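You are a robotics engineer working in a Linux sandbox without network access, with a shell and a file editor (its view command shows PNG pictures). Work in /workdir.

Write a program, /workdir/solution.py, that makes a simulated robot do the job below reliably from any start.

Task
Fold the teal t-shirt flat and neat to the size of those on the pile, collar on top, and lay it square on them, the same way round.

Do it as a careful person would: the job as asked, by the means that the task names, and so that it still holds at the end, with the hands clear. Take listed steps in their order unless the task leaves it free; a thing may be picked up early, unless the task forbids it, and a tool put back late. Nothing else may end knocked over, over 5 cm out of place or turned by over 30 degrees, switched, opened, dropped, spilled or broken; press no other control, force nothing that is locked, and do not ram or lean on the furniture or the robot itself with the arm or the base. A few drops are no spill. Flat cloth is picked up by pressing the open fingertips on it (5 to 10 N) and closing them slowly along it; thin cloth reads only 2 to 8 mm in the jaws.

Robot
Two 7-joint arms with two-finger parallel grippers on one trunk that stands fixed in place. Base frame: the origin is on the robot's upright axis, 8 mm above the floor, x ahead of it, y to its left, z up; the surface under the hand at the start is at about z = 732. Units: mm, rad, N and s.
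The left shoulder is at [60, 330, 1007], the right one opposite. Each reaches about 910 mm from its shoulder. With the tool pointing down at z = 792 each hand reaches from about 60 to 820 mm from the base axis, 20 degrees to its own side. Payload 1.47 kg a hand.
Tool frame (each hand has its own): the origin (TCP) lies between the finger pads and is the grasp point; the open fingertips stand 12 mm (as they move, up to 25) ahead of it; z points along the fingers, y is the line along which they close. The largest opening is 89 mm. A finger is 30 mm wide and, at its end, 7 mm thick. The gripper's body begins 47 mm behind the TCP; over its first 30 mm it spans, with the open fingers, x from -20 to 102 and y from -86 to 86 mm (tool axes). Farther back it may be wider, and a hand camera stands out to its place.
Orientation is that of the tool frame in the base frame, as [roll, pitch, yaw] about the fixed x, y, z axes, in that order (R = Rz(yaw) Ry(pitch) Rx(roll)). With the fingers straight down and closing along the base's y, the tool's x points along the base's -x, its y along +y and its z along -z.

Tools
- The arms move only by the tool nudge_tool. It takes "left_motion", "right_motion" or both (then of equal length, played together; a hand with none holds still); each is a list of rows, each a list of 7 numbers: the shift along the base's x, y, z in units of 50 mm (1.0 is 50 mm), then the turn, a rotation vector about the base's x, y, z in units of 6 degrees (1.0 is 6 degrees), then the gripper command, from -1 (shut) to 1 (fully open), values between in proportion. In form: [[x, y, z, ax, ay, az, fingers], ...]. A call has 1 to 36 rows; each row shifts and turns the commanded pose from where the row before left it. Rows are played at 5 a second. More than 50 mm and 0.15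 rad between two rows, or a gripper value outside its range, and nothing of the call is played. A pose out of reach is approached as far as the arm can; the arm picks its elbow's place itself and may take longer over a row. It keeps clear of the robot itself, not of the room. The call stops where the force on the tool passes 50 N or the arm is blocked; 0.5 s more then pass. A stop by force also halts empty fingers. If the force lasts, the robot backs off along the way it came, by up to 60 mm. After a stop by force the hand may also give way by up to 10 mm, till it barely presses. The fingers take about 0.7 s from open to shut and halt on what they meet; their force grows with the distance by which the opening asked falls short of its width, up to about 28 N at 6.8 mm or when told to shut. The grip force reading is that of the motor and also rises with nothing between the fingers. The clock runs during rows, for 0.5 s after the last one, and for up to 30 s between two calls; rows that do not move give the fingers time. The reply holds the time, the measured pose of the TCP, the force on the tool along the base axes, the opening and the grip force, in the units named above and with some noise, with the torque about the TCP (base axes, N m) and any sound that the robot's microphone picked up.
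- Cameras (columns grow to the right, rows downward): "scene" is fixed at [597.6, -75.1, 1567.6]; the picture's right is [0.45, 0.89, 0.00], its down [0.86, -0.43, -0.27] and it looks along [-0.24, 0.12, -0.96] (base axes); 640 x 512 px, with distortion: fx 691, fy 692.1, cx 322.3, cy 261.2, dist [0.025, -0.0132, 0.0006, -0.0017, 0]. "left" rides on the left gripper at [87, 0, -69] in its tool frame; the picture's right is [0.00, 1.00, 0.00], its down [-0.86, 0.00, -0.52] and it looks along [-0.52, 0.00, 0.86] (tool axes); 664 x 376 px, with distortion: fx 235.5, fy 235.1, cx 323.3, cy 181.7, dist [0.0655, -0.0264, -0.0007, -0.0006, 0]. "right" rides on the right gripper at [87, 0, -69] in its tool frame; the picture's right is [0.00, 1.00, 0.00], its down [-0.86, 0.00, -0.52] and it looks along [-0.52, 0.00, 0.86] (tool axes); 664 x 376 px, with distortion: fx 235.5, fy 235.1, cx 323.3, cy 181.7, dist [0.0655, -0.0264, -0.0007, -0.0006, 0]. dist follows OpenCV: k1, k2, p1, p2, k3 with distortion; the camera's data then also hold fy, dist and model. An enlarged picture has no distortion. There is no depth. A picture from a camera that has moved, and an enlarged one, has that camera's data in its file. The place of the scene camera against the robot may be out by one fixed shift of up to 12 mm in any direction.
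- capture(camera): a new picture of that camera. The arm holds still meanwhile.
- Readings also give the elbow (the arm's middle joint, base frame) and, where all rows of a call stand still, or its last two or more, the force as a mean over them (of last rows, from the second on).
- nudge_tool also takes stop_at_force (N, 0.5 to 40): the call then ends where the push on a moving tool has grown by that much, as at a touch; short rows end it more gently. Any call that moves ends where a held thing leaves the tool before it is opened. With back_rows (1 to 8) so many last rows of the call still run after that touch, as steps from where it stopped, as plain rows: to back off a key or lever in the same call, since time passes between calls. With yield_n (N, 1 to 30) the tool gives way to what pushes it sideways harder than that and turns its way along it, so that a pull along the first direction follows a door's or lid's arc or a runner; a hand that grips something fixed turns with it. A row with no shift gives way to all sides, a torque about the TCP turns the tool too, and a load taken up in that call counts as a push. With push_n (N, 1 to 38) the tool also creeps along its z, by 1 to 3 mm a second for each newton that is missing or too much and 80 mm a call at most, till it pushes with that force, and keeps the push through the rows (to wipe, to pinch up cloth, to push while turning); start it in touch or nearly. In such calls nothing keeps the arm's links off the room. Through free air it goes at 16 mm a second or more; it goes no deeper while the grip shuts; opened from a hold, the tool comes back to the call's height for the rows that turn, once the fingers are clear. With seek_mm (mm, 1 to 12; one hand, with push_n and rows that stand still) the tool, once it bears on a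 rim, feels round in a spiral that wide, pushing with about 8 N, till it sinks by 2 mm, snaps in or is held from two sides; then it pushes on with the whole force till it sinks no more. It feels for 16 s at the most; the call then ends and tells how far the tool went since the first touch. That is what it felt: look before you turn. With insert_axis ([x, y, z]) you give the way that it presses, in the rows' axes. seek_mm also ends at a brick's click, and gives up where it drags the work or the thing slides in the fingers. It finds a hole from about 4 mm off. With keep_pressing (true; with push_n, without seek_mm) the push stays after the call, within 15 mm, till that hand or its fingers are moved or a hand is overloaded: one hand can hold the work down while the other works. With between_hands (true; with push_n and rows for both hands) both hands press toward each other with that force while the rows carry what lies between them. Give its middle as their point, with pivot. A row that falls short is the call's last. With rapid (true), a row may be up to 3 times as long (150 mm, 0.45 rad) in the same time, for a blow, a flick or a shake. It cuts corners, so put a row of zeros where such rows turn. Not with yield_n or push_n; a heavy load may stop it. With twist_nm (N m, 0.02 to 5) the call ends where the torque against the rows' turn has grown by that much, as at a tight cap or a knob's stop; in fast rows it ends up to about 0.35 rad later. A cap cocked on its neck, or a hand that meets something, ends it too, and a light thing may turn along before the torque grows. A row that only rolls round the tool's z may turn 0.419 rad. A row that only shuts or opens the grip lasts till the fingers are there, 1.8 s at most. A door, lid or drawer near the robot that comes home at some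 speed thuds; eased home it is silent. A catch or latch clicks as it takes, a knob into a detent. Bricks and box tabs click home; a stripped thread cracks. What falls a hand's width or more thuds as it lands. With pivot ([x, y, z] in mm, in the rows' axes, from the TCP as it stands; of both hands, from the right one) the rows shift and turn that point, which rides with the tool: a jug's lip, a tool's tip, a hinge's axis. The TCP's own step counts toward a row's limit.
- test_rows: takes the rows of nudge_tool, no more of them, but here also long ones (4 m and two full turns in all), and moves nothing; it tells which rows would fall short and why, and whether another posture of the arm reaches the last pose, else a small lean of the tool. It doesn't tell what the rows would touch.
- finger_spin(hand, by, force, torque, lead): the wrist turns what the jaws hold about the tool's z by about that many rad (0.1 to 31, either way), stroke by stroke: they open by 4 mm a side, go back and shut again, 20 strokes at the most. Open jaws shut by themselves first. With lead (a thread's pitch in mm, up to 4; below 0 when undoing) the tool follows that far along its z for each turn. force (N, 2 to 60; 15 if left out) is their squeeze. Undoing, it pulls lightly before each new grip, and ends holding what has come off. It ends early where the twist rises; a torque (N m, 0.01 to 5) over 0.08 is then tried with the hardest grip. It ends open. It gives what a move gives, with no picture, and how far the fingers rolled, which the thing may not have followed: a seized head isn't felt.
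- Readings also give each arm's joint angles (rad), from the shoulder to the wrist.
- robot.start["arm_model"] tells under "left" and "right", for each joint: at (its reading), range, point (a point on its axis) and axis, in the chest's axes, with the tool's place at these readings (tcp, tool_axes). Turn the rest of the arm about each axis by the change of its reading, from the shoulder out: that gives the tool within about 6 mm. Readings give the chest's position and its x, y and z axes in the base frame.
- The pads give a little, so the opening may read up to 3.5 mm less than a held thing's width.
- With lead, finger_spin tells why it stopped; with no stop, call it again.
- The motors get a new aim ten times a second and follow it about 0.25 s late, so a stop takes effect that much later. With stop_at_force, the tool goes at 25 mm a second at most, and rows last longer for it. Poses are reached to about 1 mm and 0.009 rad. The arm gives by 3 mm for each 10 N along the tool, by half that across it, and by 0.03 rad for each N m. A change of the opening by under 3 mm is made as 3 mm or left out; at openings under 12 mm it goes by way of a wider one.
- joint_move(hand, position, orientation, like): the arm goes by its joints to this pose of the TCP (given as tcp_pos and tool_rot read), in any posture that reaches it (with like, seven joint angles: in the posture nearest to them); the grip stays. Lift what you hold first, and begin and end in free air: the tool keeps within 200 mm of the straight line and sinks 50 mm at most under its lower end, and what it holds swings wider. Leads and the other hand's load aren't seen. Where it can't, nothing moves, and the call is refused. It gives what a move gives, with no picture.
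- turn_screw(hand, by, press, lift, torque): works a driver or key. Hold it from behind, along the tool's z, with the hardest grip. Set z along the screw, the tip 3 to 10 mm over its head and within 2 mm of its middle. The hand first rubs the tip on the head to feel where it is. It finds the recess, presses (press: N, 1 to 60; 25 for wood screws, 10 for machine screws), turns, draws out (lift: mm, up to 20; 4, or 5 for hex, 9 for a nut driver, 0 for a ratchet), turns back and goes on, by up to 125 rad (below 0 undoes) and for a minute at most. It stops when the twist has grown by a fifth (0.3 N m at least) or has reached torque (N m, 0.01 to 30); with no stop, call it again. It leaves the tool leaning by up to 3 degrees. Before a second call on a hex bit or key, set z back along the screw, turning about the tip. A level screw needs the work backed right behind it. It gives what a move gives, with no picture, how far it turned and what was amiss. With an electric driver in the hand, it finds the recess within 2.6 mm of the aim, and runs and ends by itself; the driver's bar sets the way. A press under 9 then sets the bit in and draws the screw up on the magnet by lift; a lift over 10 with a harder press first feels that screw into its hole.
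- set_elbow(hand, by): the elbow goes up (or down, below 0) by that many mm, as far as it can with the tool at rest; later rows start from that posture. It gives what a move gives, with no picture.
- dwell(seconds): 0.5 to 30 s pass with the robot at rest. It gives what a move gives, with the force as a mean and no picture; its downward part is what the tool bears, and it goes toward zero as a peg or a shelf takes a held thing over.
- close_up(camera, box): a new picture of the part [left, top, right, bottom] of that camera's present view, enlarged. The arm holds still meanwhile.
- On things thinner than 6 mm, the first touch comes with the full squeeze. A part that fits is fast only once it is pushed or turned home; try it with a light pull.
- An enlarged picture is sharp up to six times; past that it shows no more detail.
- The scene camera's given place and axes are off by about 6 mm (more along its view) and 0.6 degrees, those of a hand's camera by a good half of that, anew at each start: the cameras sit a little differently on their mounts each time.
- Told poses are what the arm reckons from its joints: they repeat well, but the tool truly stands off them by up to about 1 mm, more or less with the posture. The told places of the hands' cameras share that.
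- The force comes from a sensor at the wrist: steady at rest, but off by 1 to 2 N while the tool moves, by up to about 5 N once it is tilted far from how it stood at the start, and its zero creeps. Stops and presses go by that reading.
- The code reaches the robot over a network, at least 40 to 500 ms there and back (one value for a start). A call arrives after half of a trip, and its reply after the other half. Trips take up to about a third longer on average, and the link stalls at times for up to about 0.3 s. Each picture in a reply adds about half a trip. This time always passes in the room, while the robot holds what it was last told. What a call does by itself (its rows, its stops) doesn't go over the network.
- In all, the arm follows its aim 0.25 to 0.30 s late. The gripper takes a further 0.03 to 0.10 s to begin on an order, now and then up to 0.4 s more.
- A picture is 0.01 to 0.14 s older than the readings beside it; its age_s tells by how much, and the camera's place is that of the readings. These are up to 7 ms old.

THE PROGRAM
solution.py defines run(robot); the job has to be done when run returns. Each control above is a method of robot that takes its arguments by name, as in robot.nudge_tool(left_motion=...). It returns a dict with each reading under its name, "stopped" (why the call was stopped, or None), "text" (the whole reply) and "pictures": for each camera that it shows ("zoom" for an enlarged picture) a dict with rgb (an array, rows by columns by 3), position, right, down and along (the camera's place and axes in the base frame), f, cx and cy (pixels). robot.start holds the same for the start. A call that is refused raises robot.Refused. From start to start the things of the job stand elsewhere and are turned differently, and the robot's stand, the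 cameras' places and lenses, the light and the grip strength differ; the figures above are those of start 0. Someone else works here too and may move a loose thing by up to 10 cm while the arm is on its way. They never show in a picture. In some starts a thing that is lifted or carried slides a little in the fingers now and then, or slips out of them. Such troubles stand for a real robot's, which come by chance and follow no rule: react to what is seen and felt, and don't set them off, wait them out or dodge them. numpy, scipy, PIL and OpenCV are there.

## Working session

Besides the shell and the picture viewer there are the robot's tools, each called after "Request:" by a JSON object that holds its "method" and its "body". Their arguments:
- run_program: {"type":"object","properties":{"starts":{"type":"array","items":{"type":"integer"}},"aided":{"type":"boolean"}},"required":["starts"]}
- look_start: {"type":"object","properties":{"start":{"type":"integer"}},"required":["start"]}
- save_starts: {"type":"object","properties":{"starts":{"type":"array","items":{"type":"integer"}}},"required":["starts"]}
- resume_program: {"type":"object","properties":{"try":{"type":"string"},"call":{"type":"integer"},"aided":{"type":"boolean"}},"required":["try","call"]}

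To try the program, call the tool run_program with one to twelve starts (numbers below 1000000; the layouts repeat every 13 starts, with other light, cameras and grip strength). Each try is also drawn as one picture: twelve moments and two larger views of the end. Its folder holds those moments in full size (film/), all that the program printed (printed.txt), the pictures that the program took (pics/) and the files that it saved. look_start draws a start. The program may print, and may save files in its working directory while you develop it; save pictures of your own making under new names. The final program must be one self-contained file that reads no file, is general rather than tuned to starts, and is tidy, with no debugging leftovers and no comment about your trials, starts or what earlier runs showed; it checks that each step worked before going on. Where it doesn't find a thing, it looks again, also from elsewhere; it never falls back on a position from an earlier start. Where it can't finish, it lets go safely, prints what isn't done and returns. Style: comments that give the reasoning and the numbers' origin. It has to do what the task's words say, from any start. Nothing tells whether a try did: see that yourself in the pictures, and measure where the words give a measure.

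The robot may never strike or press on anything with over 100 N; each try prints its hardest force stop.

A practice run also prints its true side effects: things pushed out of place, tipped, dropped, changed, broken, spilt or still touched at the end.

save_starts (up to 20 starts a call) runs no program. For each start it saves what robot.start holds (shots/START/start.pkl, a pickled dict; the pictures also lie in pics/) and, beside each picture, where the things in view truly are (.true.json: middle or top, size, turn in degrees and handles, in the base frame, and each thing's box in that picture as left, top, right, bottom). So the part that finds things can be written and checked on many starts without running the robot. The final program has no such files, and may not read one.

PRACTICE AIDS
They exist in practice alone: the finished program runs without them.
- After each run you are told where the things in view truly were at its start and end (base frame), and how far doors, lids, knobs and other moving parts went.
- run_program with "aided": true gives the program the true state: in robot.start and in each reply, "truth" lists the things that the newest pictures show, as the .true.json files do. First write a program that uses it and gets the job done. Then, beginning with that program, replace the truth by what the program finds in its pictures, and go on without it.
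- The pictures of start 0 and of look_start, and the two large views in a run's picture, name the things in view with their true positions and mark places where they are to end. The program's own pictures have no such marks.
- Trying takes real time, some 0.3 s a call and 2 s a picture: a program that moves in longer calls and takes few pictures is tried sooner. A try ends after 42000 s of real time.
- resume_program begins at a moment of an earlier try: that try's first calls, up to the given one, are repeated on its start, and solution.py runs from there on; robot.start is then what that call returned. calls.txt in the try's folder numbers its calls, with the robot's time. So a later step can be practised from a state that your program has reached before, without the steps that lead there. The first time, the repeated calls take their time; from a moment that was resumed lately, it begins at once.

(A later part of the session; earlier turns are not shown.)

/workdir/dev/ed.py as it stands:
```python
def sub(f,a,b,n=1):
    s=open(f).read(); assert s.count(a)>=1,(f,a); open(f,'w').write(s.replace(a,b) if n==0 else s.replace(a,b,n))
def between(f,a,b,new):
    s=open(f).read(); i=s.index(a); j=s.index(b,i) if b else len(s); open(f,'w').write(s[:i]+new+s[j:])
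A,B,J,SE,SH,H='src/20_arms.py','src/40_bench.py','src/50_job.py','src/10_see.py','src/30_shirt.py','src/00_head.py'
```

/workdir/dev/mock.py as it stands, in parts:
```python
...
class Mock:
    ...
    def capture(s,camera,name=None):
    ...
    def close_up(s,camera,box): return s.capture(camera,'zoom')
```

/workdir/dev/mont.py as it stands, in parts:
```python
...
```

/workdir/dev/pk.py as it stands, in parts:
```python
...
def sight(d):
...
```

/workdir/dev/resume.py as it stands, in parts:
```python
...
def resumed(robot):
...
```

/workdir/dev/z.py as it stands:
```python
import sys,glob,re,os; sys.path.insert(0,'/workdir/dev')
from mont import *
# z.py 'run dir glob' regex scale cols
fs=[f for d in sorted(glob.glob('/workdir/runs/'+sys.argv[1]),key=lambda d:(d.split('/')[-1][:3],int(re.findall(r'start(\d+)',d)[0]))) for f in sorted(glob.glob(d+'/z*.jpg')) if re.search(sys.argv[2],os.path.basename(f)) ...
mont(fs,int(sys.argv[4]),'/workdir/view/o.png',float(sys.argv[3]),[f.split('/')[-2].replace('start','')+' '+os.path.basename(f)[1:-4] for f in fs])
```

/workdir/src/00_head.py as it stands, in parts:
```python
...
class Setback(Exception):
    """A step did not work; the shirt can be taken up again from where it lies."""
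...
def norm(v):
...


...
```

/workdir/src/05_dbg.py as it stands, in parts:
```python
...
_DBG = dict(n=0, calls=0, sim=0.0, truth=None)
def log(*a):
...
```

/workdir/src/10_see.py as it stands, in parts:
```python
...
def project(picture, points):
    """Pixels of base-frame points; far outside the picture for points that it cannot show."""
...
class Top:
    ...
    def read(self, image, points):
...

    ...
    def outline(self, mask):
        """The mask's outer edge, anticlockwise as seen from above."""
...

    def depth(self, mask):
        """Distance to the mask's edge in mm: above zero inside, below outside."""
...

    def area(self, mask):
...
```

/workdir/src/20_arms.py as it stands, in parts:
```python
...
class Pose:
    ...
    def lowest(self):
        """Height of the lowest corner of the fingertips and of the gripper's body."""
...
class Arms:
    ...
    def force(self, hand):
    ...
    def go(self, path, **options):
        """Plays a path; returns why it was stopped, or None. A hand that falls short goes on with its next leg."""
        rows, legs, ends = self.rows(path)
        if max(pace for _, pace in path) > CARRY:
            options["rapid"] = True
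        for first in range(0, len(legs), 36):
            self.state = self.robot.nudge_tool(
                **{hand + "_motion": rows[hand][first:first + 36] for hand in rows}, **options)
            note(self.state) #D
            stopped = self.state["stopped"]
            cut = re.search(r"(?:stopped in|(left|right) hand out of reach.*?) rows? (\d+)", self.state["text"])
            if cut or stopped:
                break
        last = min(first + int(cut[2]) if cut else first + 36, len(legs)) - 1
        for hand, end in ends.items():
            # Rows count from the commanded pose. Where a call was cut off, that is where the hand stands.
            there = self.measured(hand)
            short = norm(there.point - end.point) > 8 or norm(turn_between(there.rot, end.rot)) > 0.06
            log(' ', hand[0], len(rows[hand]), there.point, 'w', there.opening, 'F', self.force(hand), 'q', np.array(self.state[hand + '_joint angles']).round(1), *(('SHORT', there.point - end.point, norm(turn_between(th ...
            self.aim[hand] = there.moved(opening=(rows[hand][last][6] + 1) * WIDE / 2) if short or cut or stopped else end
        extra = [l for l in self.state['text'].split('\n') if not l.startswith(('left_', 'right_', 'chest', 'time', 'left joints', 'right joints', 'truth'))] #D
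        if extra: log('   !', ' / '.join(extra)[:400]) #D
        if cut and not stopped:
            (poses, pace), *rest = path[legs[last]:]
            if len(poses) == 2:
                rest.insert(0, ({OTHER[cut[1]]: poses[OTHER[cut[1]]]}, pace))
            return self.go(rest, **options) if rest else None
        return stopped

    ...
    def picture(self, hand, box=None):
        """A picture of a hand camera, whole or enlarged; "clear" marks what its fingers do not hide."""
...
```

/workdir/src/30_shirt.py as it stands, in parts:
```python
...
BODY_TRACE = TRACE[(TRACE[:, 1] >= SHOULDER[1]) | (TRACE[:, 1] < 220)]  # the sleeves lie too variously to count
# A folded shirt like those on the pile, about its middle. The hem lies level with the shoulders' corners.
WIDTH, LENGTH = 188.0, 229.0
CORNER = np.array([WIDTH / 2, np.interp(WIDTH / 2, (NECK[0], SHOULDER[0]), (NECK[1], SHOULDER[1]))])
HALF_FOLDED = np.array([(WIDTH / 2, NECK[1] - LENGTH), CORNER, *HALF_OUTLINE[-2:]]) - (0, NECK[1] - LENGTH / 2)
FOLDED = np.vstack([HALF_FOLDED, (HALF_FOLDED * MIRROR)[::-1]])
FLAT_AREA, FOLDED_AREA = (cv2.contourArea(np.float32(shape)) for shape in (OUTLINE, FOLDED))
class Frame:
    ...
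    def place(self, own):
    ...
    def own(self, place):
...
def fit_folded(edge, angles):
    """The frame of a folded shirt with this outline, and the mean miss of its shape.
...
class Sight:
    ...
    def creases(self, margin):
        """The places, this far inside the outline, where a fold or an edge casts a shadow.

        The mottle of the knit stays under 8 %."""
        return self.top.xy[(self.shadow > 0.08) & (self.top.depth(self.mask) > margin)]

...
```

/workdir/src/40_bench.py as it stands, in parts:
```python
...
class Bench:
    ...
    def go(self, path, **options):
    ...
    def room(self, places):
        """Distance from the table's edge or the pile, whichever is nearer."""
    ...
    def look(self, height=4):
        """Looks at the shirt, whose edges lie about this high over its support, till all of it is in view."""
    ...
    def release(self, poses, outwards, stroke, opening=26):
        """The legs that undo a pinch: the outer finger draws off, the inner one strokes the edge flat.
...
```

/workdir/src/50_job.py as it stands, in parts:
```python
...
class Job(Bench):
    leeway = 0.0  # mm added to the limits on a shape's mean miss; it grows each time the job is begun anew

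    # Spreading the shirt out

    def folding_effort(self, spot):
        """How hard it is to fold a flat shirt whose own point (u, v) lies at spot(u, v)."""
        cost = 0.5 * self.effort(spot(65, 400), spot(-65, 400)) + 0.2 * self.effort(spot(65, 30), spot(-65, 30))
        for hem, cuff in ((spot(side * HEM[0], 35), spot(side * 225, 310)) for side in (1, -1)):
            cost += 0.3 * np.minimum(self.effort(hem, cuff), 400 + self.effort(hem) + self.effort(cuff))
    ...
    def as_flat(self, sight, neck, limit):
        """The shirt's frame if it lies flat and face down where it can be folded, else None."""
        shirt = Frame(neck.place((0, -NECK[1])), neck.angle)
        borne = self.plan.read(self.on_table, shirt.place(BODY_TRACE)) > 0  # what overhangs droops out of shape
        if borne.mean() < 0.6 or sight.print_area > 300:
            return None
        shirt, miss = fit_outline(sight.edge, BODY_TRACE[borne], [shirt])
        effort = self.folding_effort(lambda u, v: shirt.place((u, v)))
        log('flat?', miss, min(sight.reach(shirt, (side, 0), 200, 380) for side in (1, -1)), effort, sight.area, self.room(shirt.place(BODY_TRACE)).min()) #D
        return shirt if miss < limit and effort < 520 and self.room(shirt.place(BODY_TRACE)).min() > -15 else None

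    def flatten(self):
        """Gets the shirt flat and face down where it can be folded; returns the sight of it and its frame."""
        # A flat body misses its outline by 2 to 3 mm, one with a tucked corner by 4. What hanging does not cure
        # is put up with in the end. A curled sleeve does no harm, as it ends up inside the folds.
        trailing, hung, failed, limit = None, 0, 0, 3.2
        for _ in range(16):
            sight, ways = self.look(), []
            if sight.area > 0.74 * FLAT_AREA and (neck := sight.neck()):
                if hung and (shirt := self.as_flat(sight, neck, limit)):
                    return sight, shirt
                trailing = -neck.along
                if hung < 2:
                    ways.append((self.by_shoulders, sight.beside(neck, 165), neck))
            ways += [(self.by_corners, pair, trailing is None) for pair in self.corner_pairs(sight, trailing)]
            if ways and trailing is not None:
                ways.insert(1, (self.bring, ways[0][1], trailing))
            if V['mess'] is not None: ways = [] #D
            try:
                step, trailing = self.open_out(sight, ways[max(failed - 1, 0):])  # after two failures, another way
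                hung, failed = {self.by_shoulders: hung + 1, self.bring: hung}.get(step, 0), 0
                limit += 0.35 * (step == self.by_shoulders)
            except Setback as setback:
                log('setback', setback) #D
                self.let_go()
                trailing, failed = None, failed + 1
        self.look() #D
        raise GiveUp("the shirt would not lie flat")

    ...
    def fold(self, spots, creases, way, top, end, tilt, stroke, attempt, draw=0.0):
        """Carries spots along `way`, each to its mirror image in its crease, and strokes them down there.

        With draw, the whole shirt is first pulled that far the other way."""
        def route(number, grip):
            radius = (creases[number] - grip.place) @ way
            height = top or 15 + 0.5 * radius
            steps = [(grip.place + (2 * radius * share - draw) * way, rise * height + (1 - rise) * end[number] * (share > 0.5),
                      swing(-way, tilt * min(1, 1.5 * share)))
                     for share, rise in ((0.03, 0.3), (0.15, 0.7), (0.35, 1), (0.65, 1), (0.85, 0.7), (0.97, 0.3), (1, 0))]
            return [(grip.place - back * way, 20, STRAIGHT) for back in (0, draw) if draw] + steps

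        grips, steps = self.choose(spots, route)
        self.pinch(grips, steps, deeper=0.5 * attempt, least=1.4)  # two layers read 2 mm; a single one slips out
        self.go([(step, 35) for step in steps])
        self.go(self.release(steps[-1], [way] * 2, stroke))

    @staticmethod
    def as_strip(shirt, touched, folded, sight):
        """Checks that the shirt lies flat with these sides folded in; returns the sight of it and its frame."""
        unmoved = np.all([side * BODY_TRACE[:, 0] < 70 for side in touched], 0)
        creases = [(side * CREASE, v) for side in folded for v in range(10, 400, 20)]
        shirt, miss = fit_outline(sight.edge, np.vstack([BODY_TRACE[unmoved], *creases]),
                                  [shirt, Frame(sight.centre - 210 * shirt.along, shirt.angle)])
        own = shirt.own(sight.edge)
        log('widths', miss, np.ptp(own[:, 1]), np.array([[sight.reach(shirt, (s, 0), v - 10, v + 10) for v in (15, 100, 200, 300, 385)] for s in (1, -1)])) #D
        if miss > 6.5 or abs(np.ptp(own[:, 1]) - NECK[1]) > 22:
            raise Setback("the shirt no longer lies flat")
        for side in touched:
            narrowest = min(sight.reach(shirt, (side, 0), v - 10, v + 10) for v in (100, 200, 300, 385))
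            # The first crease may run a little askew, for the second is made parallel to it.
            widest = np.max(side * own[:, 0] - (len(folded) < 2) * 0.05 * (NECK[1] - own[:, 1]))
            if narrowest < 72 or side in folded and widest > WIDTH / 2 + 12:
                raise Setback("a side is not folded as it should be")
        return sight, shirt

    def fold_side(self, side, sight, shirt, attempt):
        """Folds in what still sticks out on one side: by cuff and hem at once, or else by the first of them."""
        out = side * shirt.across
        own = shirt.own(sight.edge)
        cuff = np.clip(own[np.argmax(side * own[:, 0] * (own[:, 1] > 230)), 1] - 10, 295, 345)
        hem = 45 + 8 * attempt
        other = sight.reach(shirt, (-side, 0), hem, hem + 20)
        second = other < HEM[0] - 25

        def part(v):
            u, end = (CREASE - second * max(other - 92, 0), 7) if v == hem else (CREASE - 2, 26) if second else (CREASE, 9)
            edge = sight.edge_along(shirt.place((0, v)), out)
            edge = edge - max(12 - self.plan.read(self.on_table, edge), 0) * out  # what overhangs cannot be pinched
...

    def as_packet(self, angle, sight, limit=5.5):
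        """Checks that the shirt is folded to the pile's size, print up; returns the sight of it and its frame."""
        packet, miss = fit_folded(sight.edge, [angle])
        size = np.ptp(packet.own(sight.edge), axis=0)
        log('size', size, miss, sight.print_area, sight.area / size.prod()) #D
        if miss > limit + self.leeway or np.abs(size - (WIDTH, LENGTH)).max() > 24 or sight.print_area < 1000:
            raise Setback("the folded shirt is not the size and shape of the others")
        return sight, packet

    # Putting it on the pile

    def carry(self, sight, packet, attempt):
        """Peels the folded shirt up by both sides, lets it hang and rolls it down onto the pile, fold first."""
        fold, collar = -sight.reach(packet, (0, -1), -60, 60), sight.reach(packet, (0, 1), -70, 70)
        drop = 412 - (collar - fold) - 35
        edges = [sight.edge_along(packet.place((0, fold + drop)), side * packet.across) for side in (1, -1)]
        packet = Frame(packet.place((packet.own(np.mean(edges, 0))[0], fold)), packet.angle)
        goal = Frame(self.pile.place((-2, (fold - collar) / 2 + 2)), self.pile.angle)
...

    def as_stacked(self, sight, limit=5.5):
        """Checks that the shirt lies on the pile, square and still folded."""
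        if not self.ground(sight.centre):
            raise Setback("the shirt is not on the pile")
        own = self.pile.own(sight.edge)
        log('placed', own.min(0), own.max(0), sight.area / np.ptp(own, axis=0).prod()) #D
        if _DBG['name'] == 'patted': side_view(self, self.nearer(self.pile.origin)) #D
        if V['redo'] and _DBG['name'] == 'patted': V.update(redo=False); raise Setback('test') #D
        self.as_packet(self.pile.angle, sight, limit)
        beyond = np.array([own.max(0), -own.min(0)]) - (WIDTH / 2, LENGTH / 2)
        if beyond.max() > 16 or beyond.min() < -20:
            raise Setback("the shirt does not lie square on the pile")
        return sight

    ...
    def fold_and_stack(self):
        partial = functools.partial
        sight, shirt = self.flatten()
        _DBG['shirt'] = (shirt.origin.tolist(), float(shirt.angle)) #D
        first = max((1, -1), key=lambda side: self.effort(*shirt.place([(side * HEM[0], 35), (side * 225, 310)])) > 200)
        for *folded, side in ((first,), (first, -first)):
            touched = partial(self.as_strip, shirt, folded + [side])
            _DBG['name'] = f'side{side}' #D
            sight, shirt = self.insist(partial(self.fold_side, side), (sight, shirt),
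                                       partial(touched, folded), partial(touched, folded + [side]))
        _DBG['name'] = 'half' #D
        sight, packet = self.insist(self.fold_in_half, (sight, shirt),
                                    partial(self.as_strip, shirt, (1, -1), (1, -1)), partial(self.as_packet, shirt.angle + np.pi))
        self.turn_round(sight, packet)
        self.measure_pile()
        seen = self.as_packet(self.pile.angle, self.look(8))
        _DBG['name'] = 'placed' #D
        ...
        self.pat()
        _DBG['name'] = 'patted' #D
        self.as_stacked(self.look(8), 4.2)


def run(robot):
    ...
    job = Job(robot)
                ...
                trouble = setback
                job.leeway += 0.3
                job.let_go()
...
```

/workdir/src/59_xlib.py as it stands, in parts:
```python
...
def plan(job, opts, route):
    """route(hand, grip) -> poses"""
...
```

```bash
cd /workdir && python3 - <<'E'
import sys; sys.path.insert(0,'dev')
from ed import *
sub(A,'''        if cut and not stopped:
            (poses''','''        if cut and not stopped:
            # Each new start from the measured pose adds to a press, so that must not go on for long.
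            if max(norm(self.force(hand)) for hand in ends) > 20:
                return f"the {cut[1]} hand fell short"
            (poses''')
sub(J,"self.room(shirt.place(BODY_TRACE)).min() > -15 else None","self.plan.read(self.on_table, body).min() > -35 and self.plan.read(self.off_pile, body).min() > 5 else None")
sub(J,"        effort = self.folding_effort(lambda u, v: shirt.place((u, v)))\n","        body, effort = shirt.place(BODY_TRACE), self.folding_effort(lambda u, v: shirt.place((u, v)))\n")
between(J,"        return shirt if miss < limit and effort","\n    def flatten","""        clear = self.plan.read(self.on_table, body).min() > -35 and self.plan.read(self.off_pile, body).min() > 5
        return shirt if miss < limit and effort < 520 and clear else None
""")
between(J,'    def as_packet(self, angle, sight, limit=5.5):','    # Putting it on the pile','''    @staticmethod
    def as_halved(angle, sight):
        """Checks that the shirt is folded over, print up; returns the sight of it and its frame.

        Its collar may still hang over the table's edge."""
        if abs(sight.area / FOLDED_AREA - 1) > 0.25 or sight.print_area < 1000:
            raise Setback("the shirt is not folded in half")
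        return sight, fit_folded(sight.edge, [angle])[0]

    def as_packet(self, angle, sight, finished=False):
        """Checks that the shirt is smooth and shaped like those on the pile; returns the sight of it and its frame."""
        self.as_halved(angle, sight)
        packet, miss = fit_folded(sight.edge, [angle])
        size = np.ptp(packet.own(sight.edge), axis=0)
        # An edge more than 15 mm inside the outline means that a lower layer sticks out that far.
        creased = sight.top.area(sight.creases(15) & (norm(sight.top.xy - packet.place((0, LENGTH / 2))) > COLLAR))
        log('size', size, miss, sight.print_area, creased) #D
        # Hanging from the hands and being patted smooths the shirt, so less is asked of it before that.
        most_miss, most_creased = np.multiply((4.4, 300) if finished else (5.6, 1200), self.leeway)
        if miss > most_miss or creased > most_creased or np.abs(size - (WIDTH, LENGTH)).max() > 24:
            raise Setback("the folded shirt is not as neat as the others")
        return sight, packet

''')
sub(SH,'''        """The places, this far inside the outline, where a fold or an edge casts a shadow.

        The mottle of the knit stays under 8 %."""
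        return self.top.xy[(self.shadow > 0.08) & (self.top.depth(self.mask) > margin)]''','''        """Where folds and edges cast shadows, this far inside the outline. The knit's mottle stays under 8 %."""
        return (self.shadow > 0.08) & (self.top.depth(self.mask) > margin)''')
sub(SH,"WIDTH, LENGTH = 188.0, 229.0\n","WIDTH, LENGTH = 188.0, 229.0\nCOLLAR = 78.0  # the collar's seams lie within this distance of the middle between its tips\n")
sub(J,"def as_stacked(self, sight, limit=5.5):","def as_stacked(self, sight, finished=False):")
sub(J,"self.as_packet(self.pile.angle, sight, limit)","self.as_packet(self.pile.angle, sight, finished)")
sub(J,"self.as_stacked(self.look(8), 4.2)","self.as_stacked(self.look(8), finished=True)")
sub(J,"partial(self.as_packet, shirt.angle + np.pi)","partial(self.as_halved, shirt.angle + np.pi)")
sub(J,"    leeway = 0.0  # mm added to the limits on a shape's mean miss; it grows each time the job is begun anew","    leeway = 1.0  # a factor on the limits for neatness; it grows each time the job is begun anew")
sub(J,"job.leeway += 0.3","job.leeway += 0.1")
sub(J,"least=1.4)","least=1.7)")
E
cat dev/bx.sh src/70_resume.py src/80_x.py; sed -n 1,68p src/59_xlib.py | head -70; grep -n -E "look side1|\] grips 2.3" runs/033_start206/log.txt | head -2 | cut -c1-80; sed -n 58,66p runs/033_start206/calls.txt | tr '\n' ';'; grep -A9 "\] grips 2.3 " runs/033_start206/log.txt | cut -c1-150
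```

```text
cd /workdir; python3 dev/resume.py "$@"; dev/build.sh 00_head.py 05_dbg.py 10_see.py 20_arms.py 30_shirt.py 40_bench.py 50_job.py 70_resume.py 80_x.py


ARM = {'left': {'at': [0.83339, -0.19757, -0.35989, 2.15723, -0.07505, 1.17059, -2.63213], 'range': [[-3.05433, 3.05433], [-2.02458, 2.05949], [-3.05433, 3.05433], [-0.05236, 3.15905], [-3.05433, 3.05433], [-1.65806, 3.10669], [-3.05433, 3.05433]], 'point': [[60.0, 330.0, 0.0], [60.0, 330.0, 0.0], [21.3, 372.6, 287.3], [67.4, 349.3, 296.9], [371.9, 185.9, 234.7], [371.9, 185.9, 234.7], [438.3, 148.9, 137.7]], 'axis': [[0.0, 0.0, -1.0], [0.7403, 0.6723, 0.0], [0.1319, -0.1453, -0.9806], [0.4607, 0.8849, -0.0691], [-0.8041, 0.4491, 0.3896], [0.4876, 0.8731, 0.0], [0.0, 0.0, 1.0]], 'slides': [False, False, False, False, False, False, False], 'tcp': [438.3, 148.9, -12.1], 'tool_axes': [[-1.0, -0.0001, 0.0], [-0.0001, 1.0, 0.0], [0.0, 0.0, -1.0]]}, 'right': {'at': [1.15384, -0.33632, -0.65048, 2.11883, -0.20822, 1.29905, -2.55342], 'range': [[-3.05433, 3.05433], [-2.02458, 2.05949], [-3.05433, 3.05433], [-0.05236, 3.15905], [-3.05433, 3.05433], [-1.65806, 3.10669], [-3.05433, 3.05433]], 'point': [[60.0, -330.0, 0.0], [60.0, -330.0, 0.0], [20.8, -418.4, 276.6], [65.9, -395.2, 290.4], [366.3, -214.4, 271.7], [366.3, -214.4, 271.7], [429.6, -172.2, 174.8]], 'axis': [[0.0, 0.0, 1.0], [-0.9143, 0.405, 0.0], [-0.1337, -0.3018, 0.944], [-0.4961, 0.8449, 0.1999], [0.8019, 0.5342, -0.2677], [-0.5542, 0.8324, 0.0007], [0.0003, 0.001, -1.0]], 'slides': [False, False, False, False, False, False, False], 'tcp': [429.6, -172.0, 25.0], 'tool_axes': [[-1.0, 0.0006, -0.0003], [0.0006, 1.0, 0.001], [0.0003, 0.001, -1.0]]}}
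STATES = [{'time': 196.4, 'z': 733.2106536397741, 'table': [[956.0, -747.0], [966.0, -732.0], [971.0, -722.0], [1086.0, 243.0], [1091.0, 308.0], [1091.0, 313.0], [1086.0, 323.0], [1076.0, 333.0], [1046.0, 343.0], [676.0, 393.0], [551.0, 408.0], [466.0, 418.0], [451.0, 418.0], [441.0, 408.0], [436.0, 373.0], [311.0, -542.0], [301.0, -622.0], [296.0, -737.0], [296.0, -762.0], [301.0, -772.0], [306.0, -777.0], [336.0, -782.0], [841.0, -857.0]], 'pile': ([625.6, -522.6], -0.10068600951046935), 'pile_height': 42.150338570748204, 'hands': ('left', 'right'), 'where': [620.0, -516.0], 'shirt': ([446.5248698288776, 32.47054158972449], -0.16124701960320498), 'V': {}}]
def resumed(robot):
    robot.start.setdefault('arm_model', ARM)
    s = min(STATES, key=lambda s: abs(s['time'] - robot.start['time'])); V.update(s['V']); log('variant', V)
    job = Job(robot); job.z = s['z']; job.arms.floor = job.z + 110; job.where = np.array(s['where']); job.hands = s['hands']
    job.plan = plan = Top(job.where, 900, 5.0); job.table_edge = np.array(s['table']); job.on_table = plan.depth(plan.fill(job.table_edge))
    job.pile = Frame(*s['pile']); job.pile_height = s['pile_height']; job.off_pile = -plan.depth(plan.fill(job.pile.place(FOLDED))); job.placer = 'right'
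    if s['shirt']: job.shirt = Frame(*s['shirt'])
    return job

def stretch(self, place, across, force, first=45, last=WIDE, shift=(0, 0)):
    arms = self.arms; hand = self.nearer(place); z = self.z + self.ground(place)
    out = bearing(arms.outward(hand, place)); heading = out + wrap(2 * (bearing(leftward(across)) - out)) / 2
    pose = Pose(self.at(place, 0), tool(heading), first)
    self.go([({hand: pose.resting(z + 130)}, BRISK), ({hand: pose.resting(z + 40)}, 35)])
    arms.go([({hand: pose.resting(z + 1)}, 4)], stop_at_force=force)
    level = arms.aim[hand].lowest(); log('level', level - z)
    self.go([({hand: pose.moved(np.append(shift, 0) * k, opening=first + (last - first) * k).resting(level)}, 20) for k in np.linspace(0.125, 1, 8)])
    self.go(self.rise({hand: arms.aim[hand]}))

def run(robot):
    self = resumed(robot); arms = self.arms
    stretch(self, np.array([556., -548]), unit([100, 65]), 2)
    stereo(self, 'a', self.pile.origin, self.pile_height, 400, 120)
    stretch(self, np.array([556., -548]), unit([100, 65]), 2)
    stereo(self, 'b', self.pile.origin, self.pile_height, 400, 120)
    for u in (-50, 50):
        stretch(self, self.pile.place((u, -95)), self.pile.across, 5, 40, 40)
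    stereo(self, 'c', self.pile.origin, self.pile_height, 400, 120)
ARM = {'left': {'at': [0.83339, -0.19757, -0.35989, 2.15723, -0.07505, 1.17059, -2.63213], 'range': [[-3.05433, 3.05433], [-2.02458, 2.05949], [-3.05433, 3.05433], [-0.05236, 3.15905], [-3.05433, 3.05433], [-1.65806, 3.10669], [-3.05433, 3.05433]], 'point': [[60.0, 330.0, 0.0], [60.0, 330.0, 0.0], [21.3, 372.6, 287.3], [67.4, 349.3, 296.9], [371.9, 185.9, 234.7], [371.9, 185.9, 234.7], [438.3, 148.9, 137.7]], 'axis': [[0.0, 0.0, -1.0], [0.7403, 0.6723, 0.0], [0.1319, -0.1453, -0.9806], [0.4607, 0.8849, -0.0691], [-0.8041, 0.4491, 0.3896], [0.4876, 0.8731, 0.0], [0.0, 0.0, 1.0]], 'slides': [False, False, False, False, False, False, False], 'tcp': [438.3, 148.9, -12.1], 'tool_axes': [[-1.0, -0.0001, 0.0], [-0.0001, 1.0, 0.0], [0.0, 0.0, -1.0]]}, 'right': {'at': [1.15384, -0.33632, -0.65048, 2.11883, -0.20822, 1.29905, -2.55342], 'range': [[-3.05433, 3.05433], [-2.02458, 2.05949], [-3.05433, 3.05433], [-0.05236, 3.15905], [-3.05433, 3.05433], [-1.65806, 3.10669], [-3.05433, 3.05433]], 'point': [[60.0, -330.0, 0.0], [60.0, -330.0, 0.0], [20.8, -418.4, 276.6], [65.9, -395.2, 290.4], [366.3, -214.4, 271.7], [366.3, -214.4, 271.7], [429.6, -172.2, 174.8]], 'axis': [[0.0, 0.0, 1.0], [-0.9143, 0.405, 0.0], [-0.1337, -0.3018, 0.944], [-0.4961, 0.8449, 0.1999], [0.8019, 0.5342, -0.2677], [-0.5542, 0.8324, 0.0007], [0.0003, 0.001, -1.0]], 'slides': [False, False, False, False, False, False, False], 'tcp': [429.6, -172.0, 25.0], 'tool_axes': [[-1.0, 0.0006, -0.0003], [0.0006, 1.0, 0.001], [0.0003, 0.001, -1.0]]}}
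def snap(job, hand, name, target=None, half=170):
    box = None
    if target is not None:
        p = job.arms.picture(hand)
        c = project(p, np.array([target]))[0]; r = half * p['f'] / norm(target - p['position'])
        box = [int(v) for v in (max(c[0]-1.5*r,0), max(c[1]-r,0), min(c[0]+1.5*r,663), min(c[1]+r,375))]
    p = job.arms.picture(hand, box)
    _DBG['n'] += 1
    cv2.imwrite(f"z{_DBG['n']:02d}_{name}.jpg", p['rgb'][..., ::-1])
    log('truth', name, {k: v for k, v in (_DBG['truth'] or {}).items() if k not in ('name', 'box')})

def resumed(robot, z, where):
    robot.start.setdefault('arm_model', ARM)
    job = Job(robot); job.z = z; job.where = np.array(where, float)
    job.plan = Top(job.where, 900, 5.0); job.on_table = job.off_pile = np.full((job.plan.size,)*2, 500.0)
    job.arms.floor = z + 105
    return job


def options(job, hand, place, across, opening, slack=0.0, sweep=False, height=0):
    arms = job.arms; found = []
    outward = bearing(arms.outward(hand, place))
    for flip in (0, np.pi):
        for off in np.linspace(-slack, slack, 7 if slack else 1):
            heading = wrap(bearing(leftward(across)) + flip + off - outward)
            if abs(heading) > 2.3: continue
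            for lean in np.radians(np.arange(-18, 49, 6)):
                rot = tool(outward + heading, lean)
                ahead = 0.7 * FINGER_HALF * np.clip(lean / 0.35, -1, 1) * direction(outward + heading)
                shut = Pose(job.at(place + ahead, 0), rot, 0).resting(job.z + height)
                travel = sweep * opening / 2 * rot[:, 1] * np.sign(rot[:2, 1] @ across)
                start = shut.moved(-travel, opening).resting(job.z + height)
                if arms.reaches(hand, start):
                    found.append(Grip(start, shut, job.at(place, height), abs(lean) + abs(off) + 0.05 * abs(heading)))
    return sorted(found, key=lambda g: g.strain)

def plan(job, opts, route):
    """route(hand, grip) -> poses"""
    arms = job.arms; good = {}
    for hand in opts:
        good[hand] = []
        for g in opts[hand][:40]:
            poses = [g.start] + route(hand, g)
            if all(arms.stretch(hand, p) < arms.span + 12 for p in poses): good[hand].append((g, poses))
    import itertools
    for combo in sorted(itertools.product(*good.values()), key=lambda c: sum(g.strain for g, _ in c)):
        if len(combo) == 1 or all(a.gap(b) > 8 for a, b in zip(combo[0][1], combo[1][1])):
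            log('plan', [(round(float(g.strain), 2), np.degrees(bearing(g.shut.rot[:, 0])).round(), np.degrees(np.arccos(-g.shut.rot[2, 2])).round()) for g, _ in combo])
            return {h: c[0] for h, c in zip(good, combo)}, [{h: c[1][k] for h, c in zip(good, combo)} for k in range(1, len(combo[0][1]))]
    raise Setback(f'no plan {[len(v) for v in opts.values()]} {[len(v) for v in good.values()]}')

def fold2(job, opts, line, way, top, end, tilt, wipe):
    def route(hand, g):
        r = (line - g.place) @ way
        return [job.held(hand, g, g.place + 2 * r * s * way, h * top + (1 - h) * end * (s > 0.5), swing(-way, tilt * min(1, 2 * s)))
                for s, h in ((0.03, 0.35), (0.12, 0.8), (0.3, 1), (0.7, 1), (0.92, 0.5), (1, 0))]
    grips, poses = plan(job, opts, route)
    job.pinch(grips)
    path = [(p, 35) for p in poses]
    job.arms.can(path); job.go(path)
    job.go(job.release(poses[-1], 24, np.append(wipe * way, 0)))

def side(job, hand, name, place, way, height=10):
    job.go([({hand: job.arms.viewpoint(hand, job.at(place + 230 * unit(way), 230 + height), job.at(place, height))}, BRISK)])
    snap(job, hand, name, job.at(place, height), 140)
    job.go([(job.viewpoints(place), BRISK)])

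111:[ 1531 123.9 c60] look side1 98844.0 0.0 True
118:[ 1533 123.9 c63] grips 2.3 [('left', -5, 0, 28), ('right', 40, 36, 59)]
58 123.9 s nudge_tool;59 124.0 s capture;60 124.1 s capture;61 124.2 s close_up;62 124.5 s test_rows;63 124.5 s test_rows;64 129.1 s nudge_tool;65 132.0 s nudge_tool;66 136.3 s nudge_tool;[ 1533 123.9 c63] grips 2.3 [('left', -5, 0, 28), ('right', 40, 36, 59)]
[ 1585 129.1 c64]   l 17 [668, 445, 752] w 2.1 F [-1.1  2.   7.7] q [-0.1  0.7 -0.1  1.6  0.1  0.8 -0.3]
[ 1585 129.1 c64]   r 17 [370, 421, 760] w 4.0 F [-0.5  1.3  4.2] q [ 1.1  1.2  0.3  1.  -1.   0.6  1.2]
[ 1666 132.0 c65]   l 11 [648, 241, 774] w 2.1 F [0.1 0.  0.2] q [ 0.5  0.7 -0.3  1.6 -0.4  1.   0.5]
[ 1666 132.0 c65]   r 11 [362, 332, 771] w 4.4 F [0.3 0.5 1.4] q [ 0.9  0.8  0.3  1.7 -2.6  0.4  2.9]
[ 1730 136.3 c66]   l 16 [453, 449, 1159] w 88.7 F [ 0.7  0.  -1.2] q [ 0.  -0.6 -0.4  2.1  0.1  1.2  0.1]
[ 1730 136.3 c66]   r 16 [462, 123, 1142] w 88.7 F [ 0.6 -0.2 -0.1] q [ 0.4 -0.1  0.4  1.9  0.4  0.6 -0.2]
[ 1732 136.3 c68] look side-1 67916.0 0.0 True
[ 1733 136.3 c69] pile moved? 0.0 0.0
[ 1733 136.3 c69] widths 9.26 424.3 [[82, 89, 87, 89, 93], [-14, 74, 89, 93, 88]]
```

```bash
cd /workdir && cat dev/resume.py | cut -c1-250 | head -20; cat > src/80_x.py <<'E'

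def pic(self, name, target, hands=('right',)):
    _DBG['n'] += 1
    p = self.robot.capture(camera='scene')['pictures']['scene']; c = project(p, np.array([target]))[0]; r = 130
    box = [int(v) for v in (max(c[0]-1.25*r, 0), max(c[1]-r, 0), min(c[0]+1.25*r, 639), min(c[1]+r, 511))]; log('box', box)
    if box[2] - box[0] > 40 and box[3] - box[1] > 40: p = self.robot.close_up(camera='scene', box=box)['pictures']['zoom']
    cv2.imwrite(f"z{_DBG['n']:02d}_a{name}.jpg", cv2.resize(p['rgb'][..., ::-1], (470, 376)))
    for h in hands: cv2.imwrite(f"z{_DBG['n']:02d}_{h[0]}{name}.jpg", self.arms.picture(h, [120, 130, 540, 368])['rgb'][..., ::-1])

def run(robot):
    self = resumed(robot); arms = self.arms
    target = arms.aim['right'].point; log(arms.aim['right'].rot, arms.aim['right'].lowest() - self.z, target[2] - self.z)
    pic(self, 'end', target)
    for k, leg in enumerate(self.release(dict(arms.aim), [self.shirt.across] * 2, 15)):
        self.go([leg]); pic(self, f'leg{k}', target)
E
bash dev/bx.sh 033_start206:07
```

```text
"""resume.py TRY:NN[:key=value...] ... : writes src/70_resume.py, which restores the job's state at those records."""
import sys,pickle,numpy as np,re
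states=[]
for a in sys.argv[1:]:
    t,n,*kv=a.split(':'); s=pickle.load(open(f'/workdir/runs/{t}/s{int(n):02d}.pkl','rb'))
    tm=float([l for l in open(f'/workdir/runs/{t}/calls.txt') if l.split()[0]==str(s['call'])][0].split()[1])
    states.append(dict(time=tm,z=float(s['z']),table=np.round(s['table']).tolist(),pile=(np.round(s['pile'][0],1).tolist(),float(s['pile'][1])),pile_height=float(s['pile_height']),hands=s['hands'],where=np.round(s['where']).tolist(),
        shirt=s.get('shirt'),V={k:eval(v) for k,v in (x.split('=') for x in kv)}))
    print(t,s['name'],'call',s['call'],'time',tm)
arm=open('/workdir/old/src_v3/59_xlib.py').readline()
open('/workdir/src/70_resume.py','w').write(f'''

{arm}STATES = {states!r}
def resumed(robot):
    robot.start.setdefault('arm_model', ARM)
    s = min(STATES, key=lambda s: abs(s['time'] - robot.start['time'])); V.update(s['V']); log('variant', V)
    job = Job(robot); job.z = s['z']; job.arms.floor = job.z + 110; job.where = np.array(s['where']); job.hands = s['hands']
    job.plan = plan = Top(job.where, 900, 5.0); job.table_edge = np.array(s['table']); job.on_table = plan.depth(plan.fill(job.table_edge))
    job.pile = Frame(*s['pile']); job.pile_height = s['pile_height']; job.off_pile = -plan.depth(plan.fill(job.pile.place(FOLDED))); job.placer = 'right'
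    if s['shirt']: job.shirt = Frame(*s['shirt'])
033_start206 side1 call 61 time 124.2
1754 solution.py
```

Request:
{"method": "resume_program", "body": {"try": "033_start206", "call": 65}}

```text
start 206: the program ran to its end; ended at 144 s after 27 calls; force stops 0; side effects: none; picture: runs/034_start206/film.png
truly, at the start (base frame, mm): teal t-shirt middle [516.0, 141.0, 774.0], its own corners (two of the hem, then the upper outer ends) [[535.0, 140.0, 749.0], [486.0, 186.0, 750.0], [455.0, 214.0, 754.0], [599.0, 89.0, 749.0]], the middle of its top edge [484.0, 252.0, 750.0], 24% lying open; folded orange t-shirt middle [533.0, -142.0, 779.0], turned -79.0 degrees; folded white t-shirt middle [544.0, -131.0, 758.0], turned -81.0 degrees
truly, at the end (base frame, mm): teal t-shirt middle [533.0, 272.0, 757.0], its own corners (two of the hem, then the upper outer ends) [[310.0, 241.0, 776.0], [342.0, 296.0, 775.0], [670.0, 246.0, 762.0], [623.0, 293.0, 765.0]], the middle of its top edge [722.0, 244.0, 750.0], 49% lying open
```

```bash
cd /workdir && grep -v "! $\|box\|variant" runs/034_start206/log.txt | cut -c1-130; python3 dev/z.py '034_*' '.' 0.7 4
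```

```text
[  688 132.0 c0] [[ 0.58  0.66  0.48]
 [ 0.18 -0.68  0.71]
 [ 0.79 -0.33 -0.51]] 8.19 22.3
[  700 133.2 c2]   l 2 [647, 230, 782] w 26.4 F [ 0.2 -0.1 -0.1] q [ 0.6  0.7 -0.3  1.6 -0.4  1.   0.5]
[  700 133.2 c2]   r 2 [371, 323, 775] w 26.0 F [0.1 0.5 0.3] q [ 0.8  0.8  0.4  1.7 -2.6  0.4  2.8]
[  711 134.4 c4]   l 2 [645, 207, 784] w 43.5 F [ 0.4 -0.2  0.2] q [ 0.6  0.8 -0.3  1.5 -0.3  1.1  0.5]
[  711 134.4 c4]   r 2 [376, 302, 777] w 44.1 F [-0.1  0.6  0.4] q [ 0.7  0.8  0.5  1.8 -2.7  0.5  2.8]
[  726 136.9 c6]   l 4 [644, 187, 781] w 60.0 F [-0.1  0.2 -0.5] q [ 0.3  0.6 -0.   1.7  0.   0.9  0.1]
[  726 136.9 c6]   r 4 [382, 285, 781] w 60.4 F [0.  0.3 0.2] q [ 0.8  0.7  0.4  1.8 -2.3  0.6  2.4]
[  735 138.9 c8]   l 2 [644, 188, 827] w 60.0 F [-0.1 -0.1 -0.3] q [ 0.3  0.6 -0.   1.6  0.   1.   0.1]
[  735 138.9 c8]   r 2 [382, 285, 826] w 60.4 F [0.1 0.3 0. ] q [ 0.8  0.6  0.4  1.9 -2.2  0.5  2.3]
[  737 140.7 c10]   l 1 [615, 196, 884] w 60.0 F [-0.2  0.1 -0.2] q [ 0.3  0.4 -0.   1.7  0.   1.   0.1]
[  737 140.7 c10]   r 1 [369, 258, 884] w 60.4 F [-0.1  0.5  0.1] q [ 0.7  0.4  0.4  2.  -2.1  0.4  2.2]
[  740 143.9 c12]   l 5 [455, 448, 1157] w 88.7 F [ 0.2 -0.5 -1.1] q [-0.  -0.5 -0.3  2.1  0.2  1.2  0.1]
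[  740 143.9 c12]   r 5 [466, 124, 1142] w 88.7 F [0.1 0.3 0.1] q [ 0.3 -0.1  0.4  1.9  0.4  0.6 -0.2]
```

View /workdir/view/o.png

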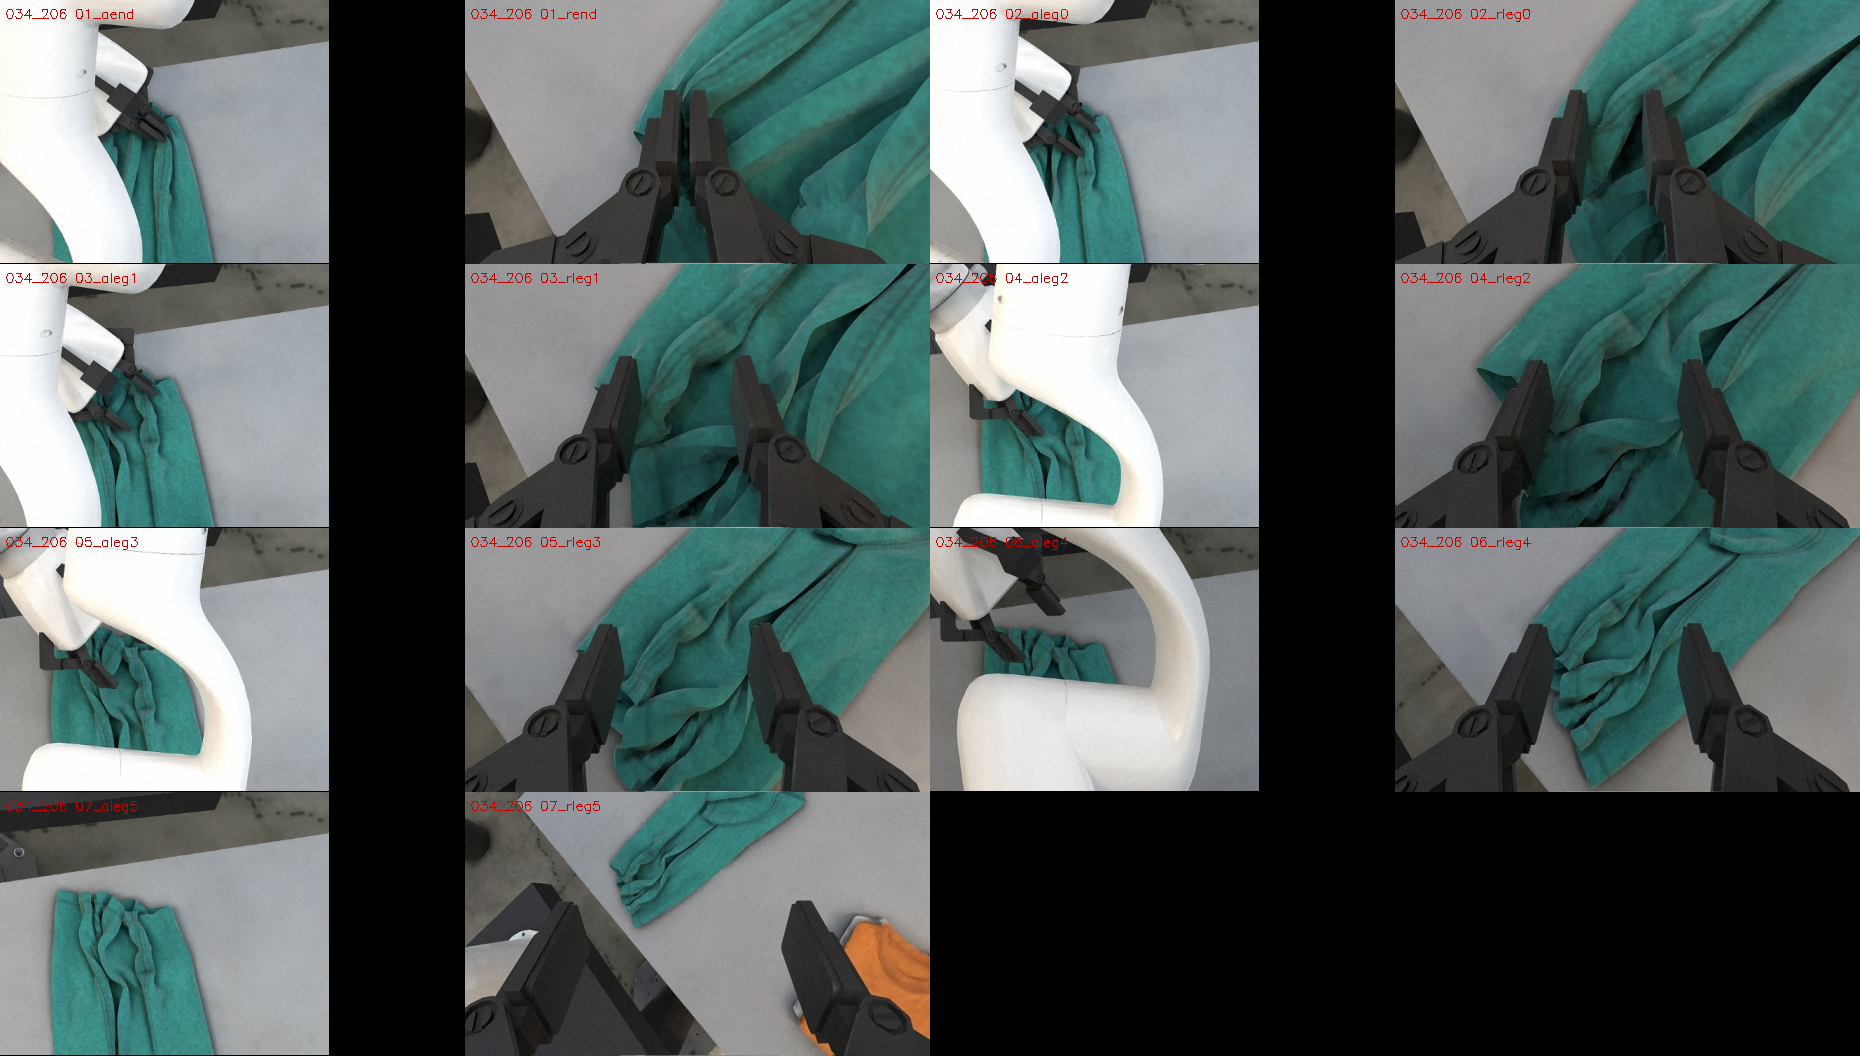

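```bash
cd /workdir && ls && wc -l src/*.py && cat dev/b3.sh dev/final.sh dev/bx.sh && ls src
```

```text
__pycache__
dev
old
pics
runs
shots
solution.py
src
start0
view
    75 src/00_head.py
    69 src/05_dbg.py
   145 src/10_see.py
   261 src/20_arms.py
   186 src/30_shirt.py
   476 src/40_bench.py
   515 src/50_job.py
    68 src/59_xlib.py
     9 src/60_x.py
    12 src/70_resume.py
    15 src/80_x.py
  1831 total
cd /workdir; dev/build.sh 00_head.py 05_dbg.py 10_see.py 20_arms.py 30_shirt.py 40_bench.py 50_job.py
cd /workdir; python3 - <<'P'
import re
s=''.join(open('src/'+f).read() for f in ('00_head.py','10_see.py','20_arms.py','30_shirt.py','40_bench.py','50_job.py'))
s='\n'.join(l for l in s.split('\n') if not l.rstrip().endswith('#D'))
open('solution.py','w').write(s)
print(len(s.split('\n')),'lines; longest',max(map(len,s.split('\n'))),[w for w in ('_DBG','log(','note(','show(','V[','record(') if re.search(r'(?<![\w.])'+re.escape(w),s)])
P
cd /workdir; python3 dev/resume.py "$@"; dev/build.sh 00_head.py 05_dbg.py 10_see.py 20_arms.py 30_shirt.py 40_bench.py 50_job.py 70_resume.py 80_x.py
00_head.py
05_dbg.py
10_see.py
20_arms.py
30_shirt.py
40_bench.py
50_job.py
59_xlib.py
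60_x.py
70_resume.py
80_x.py
```

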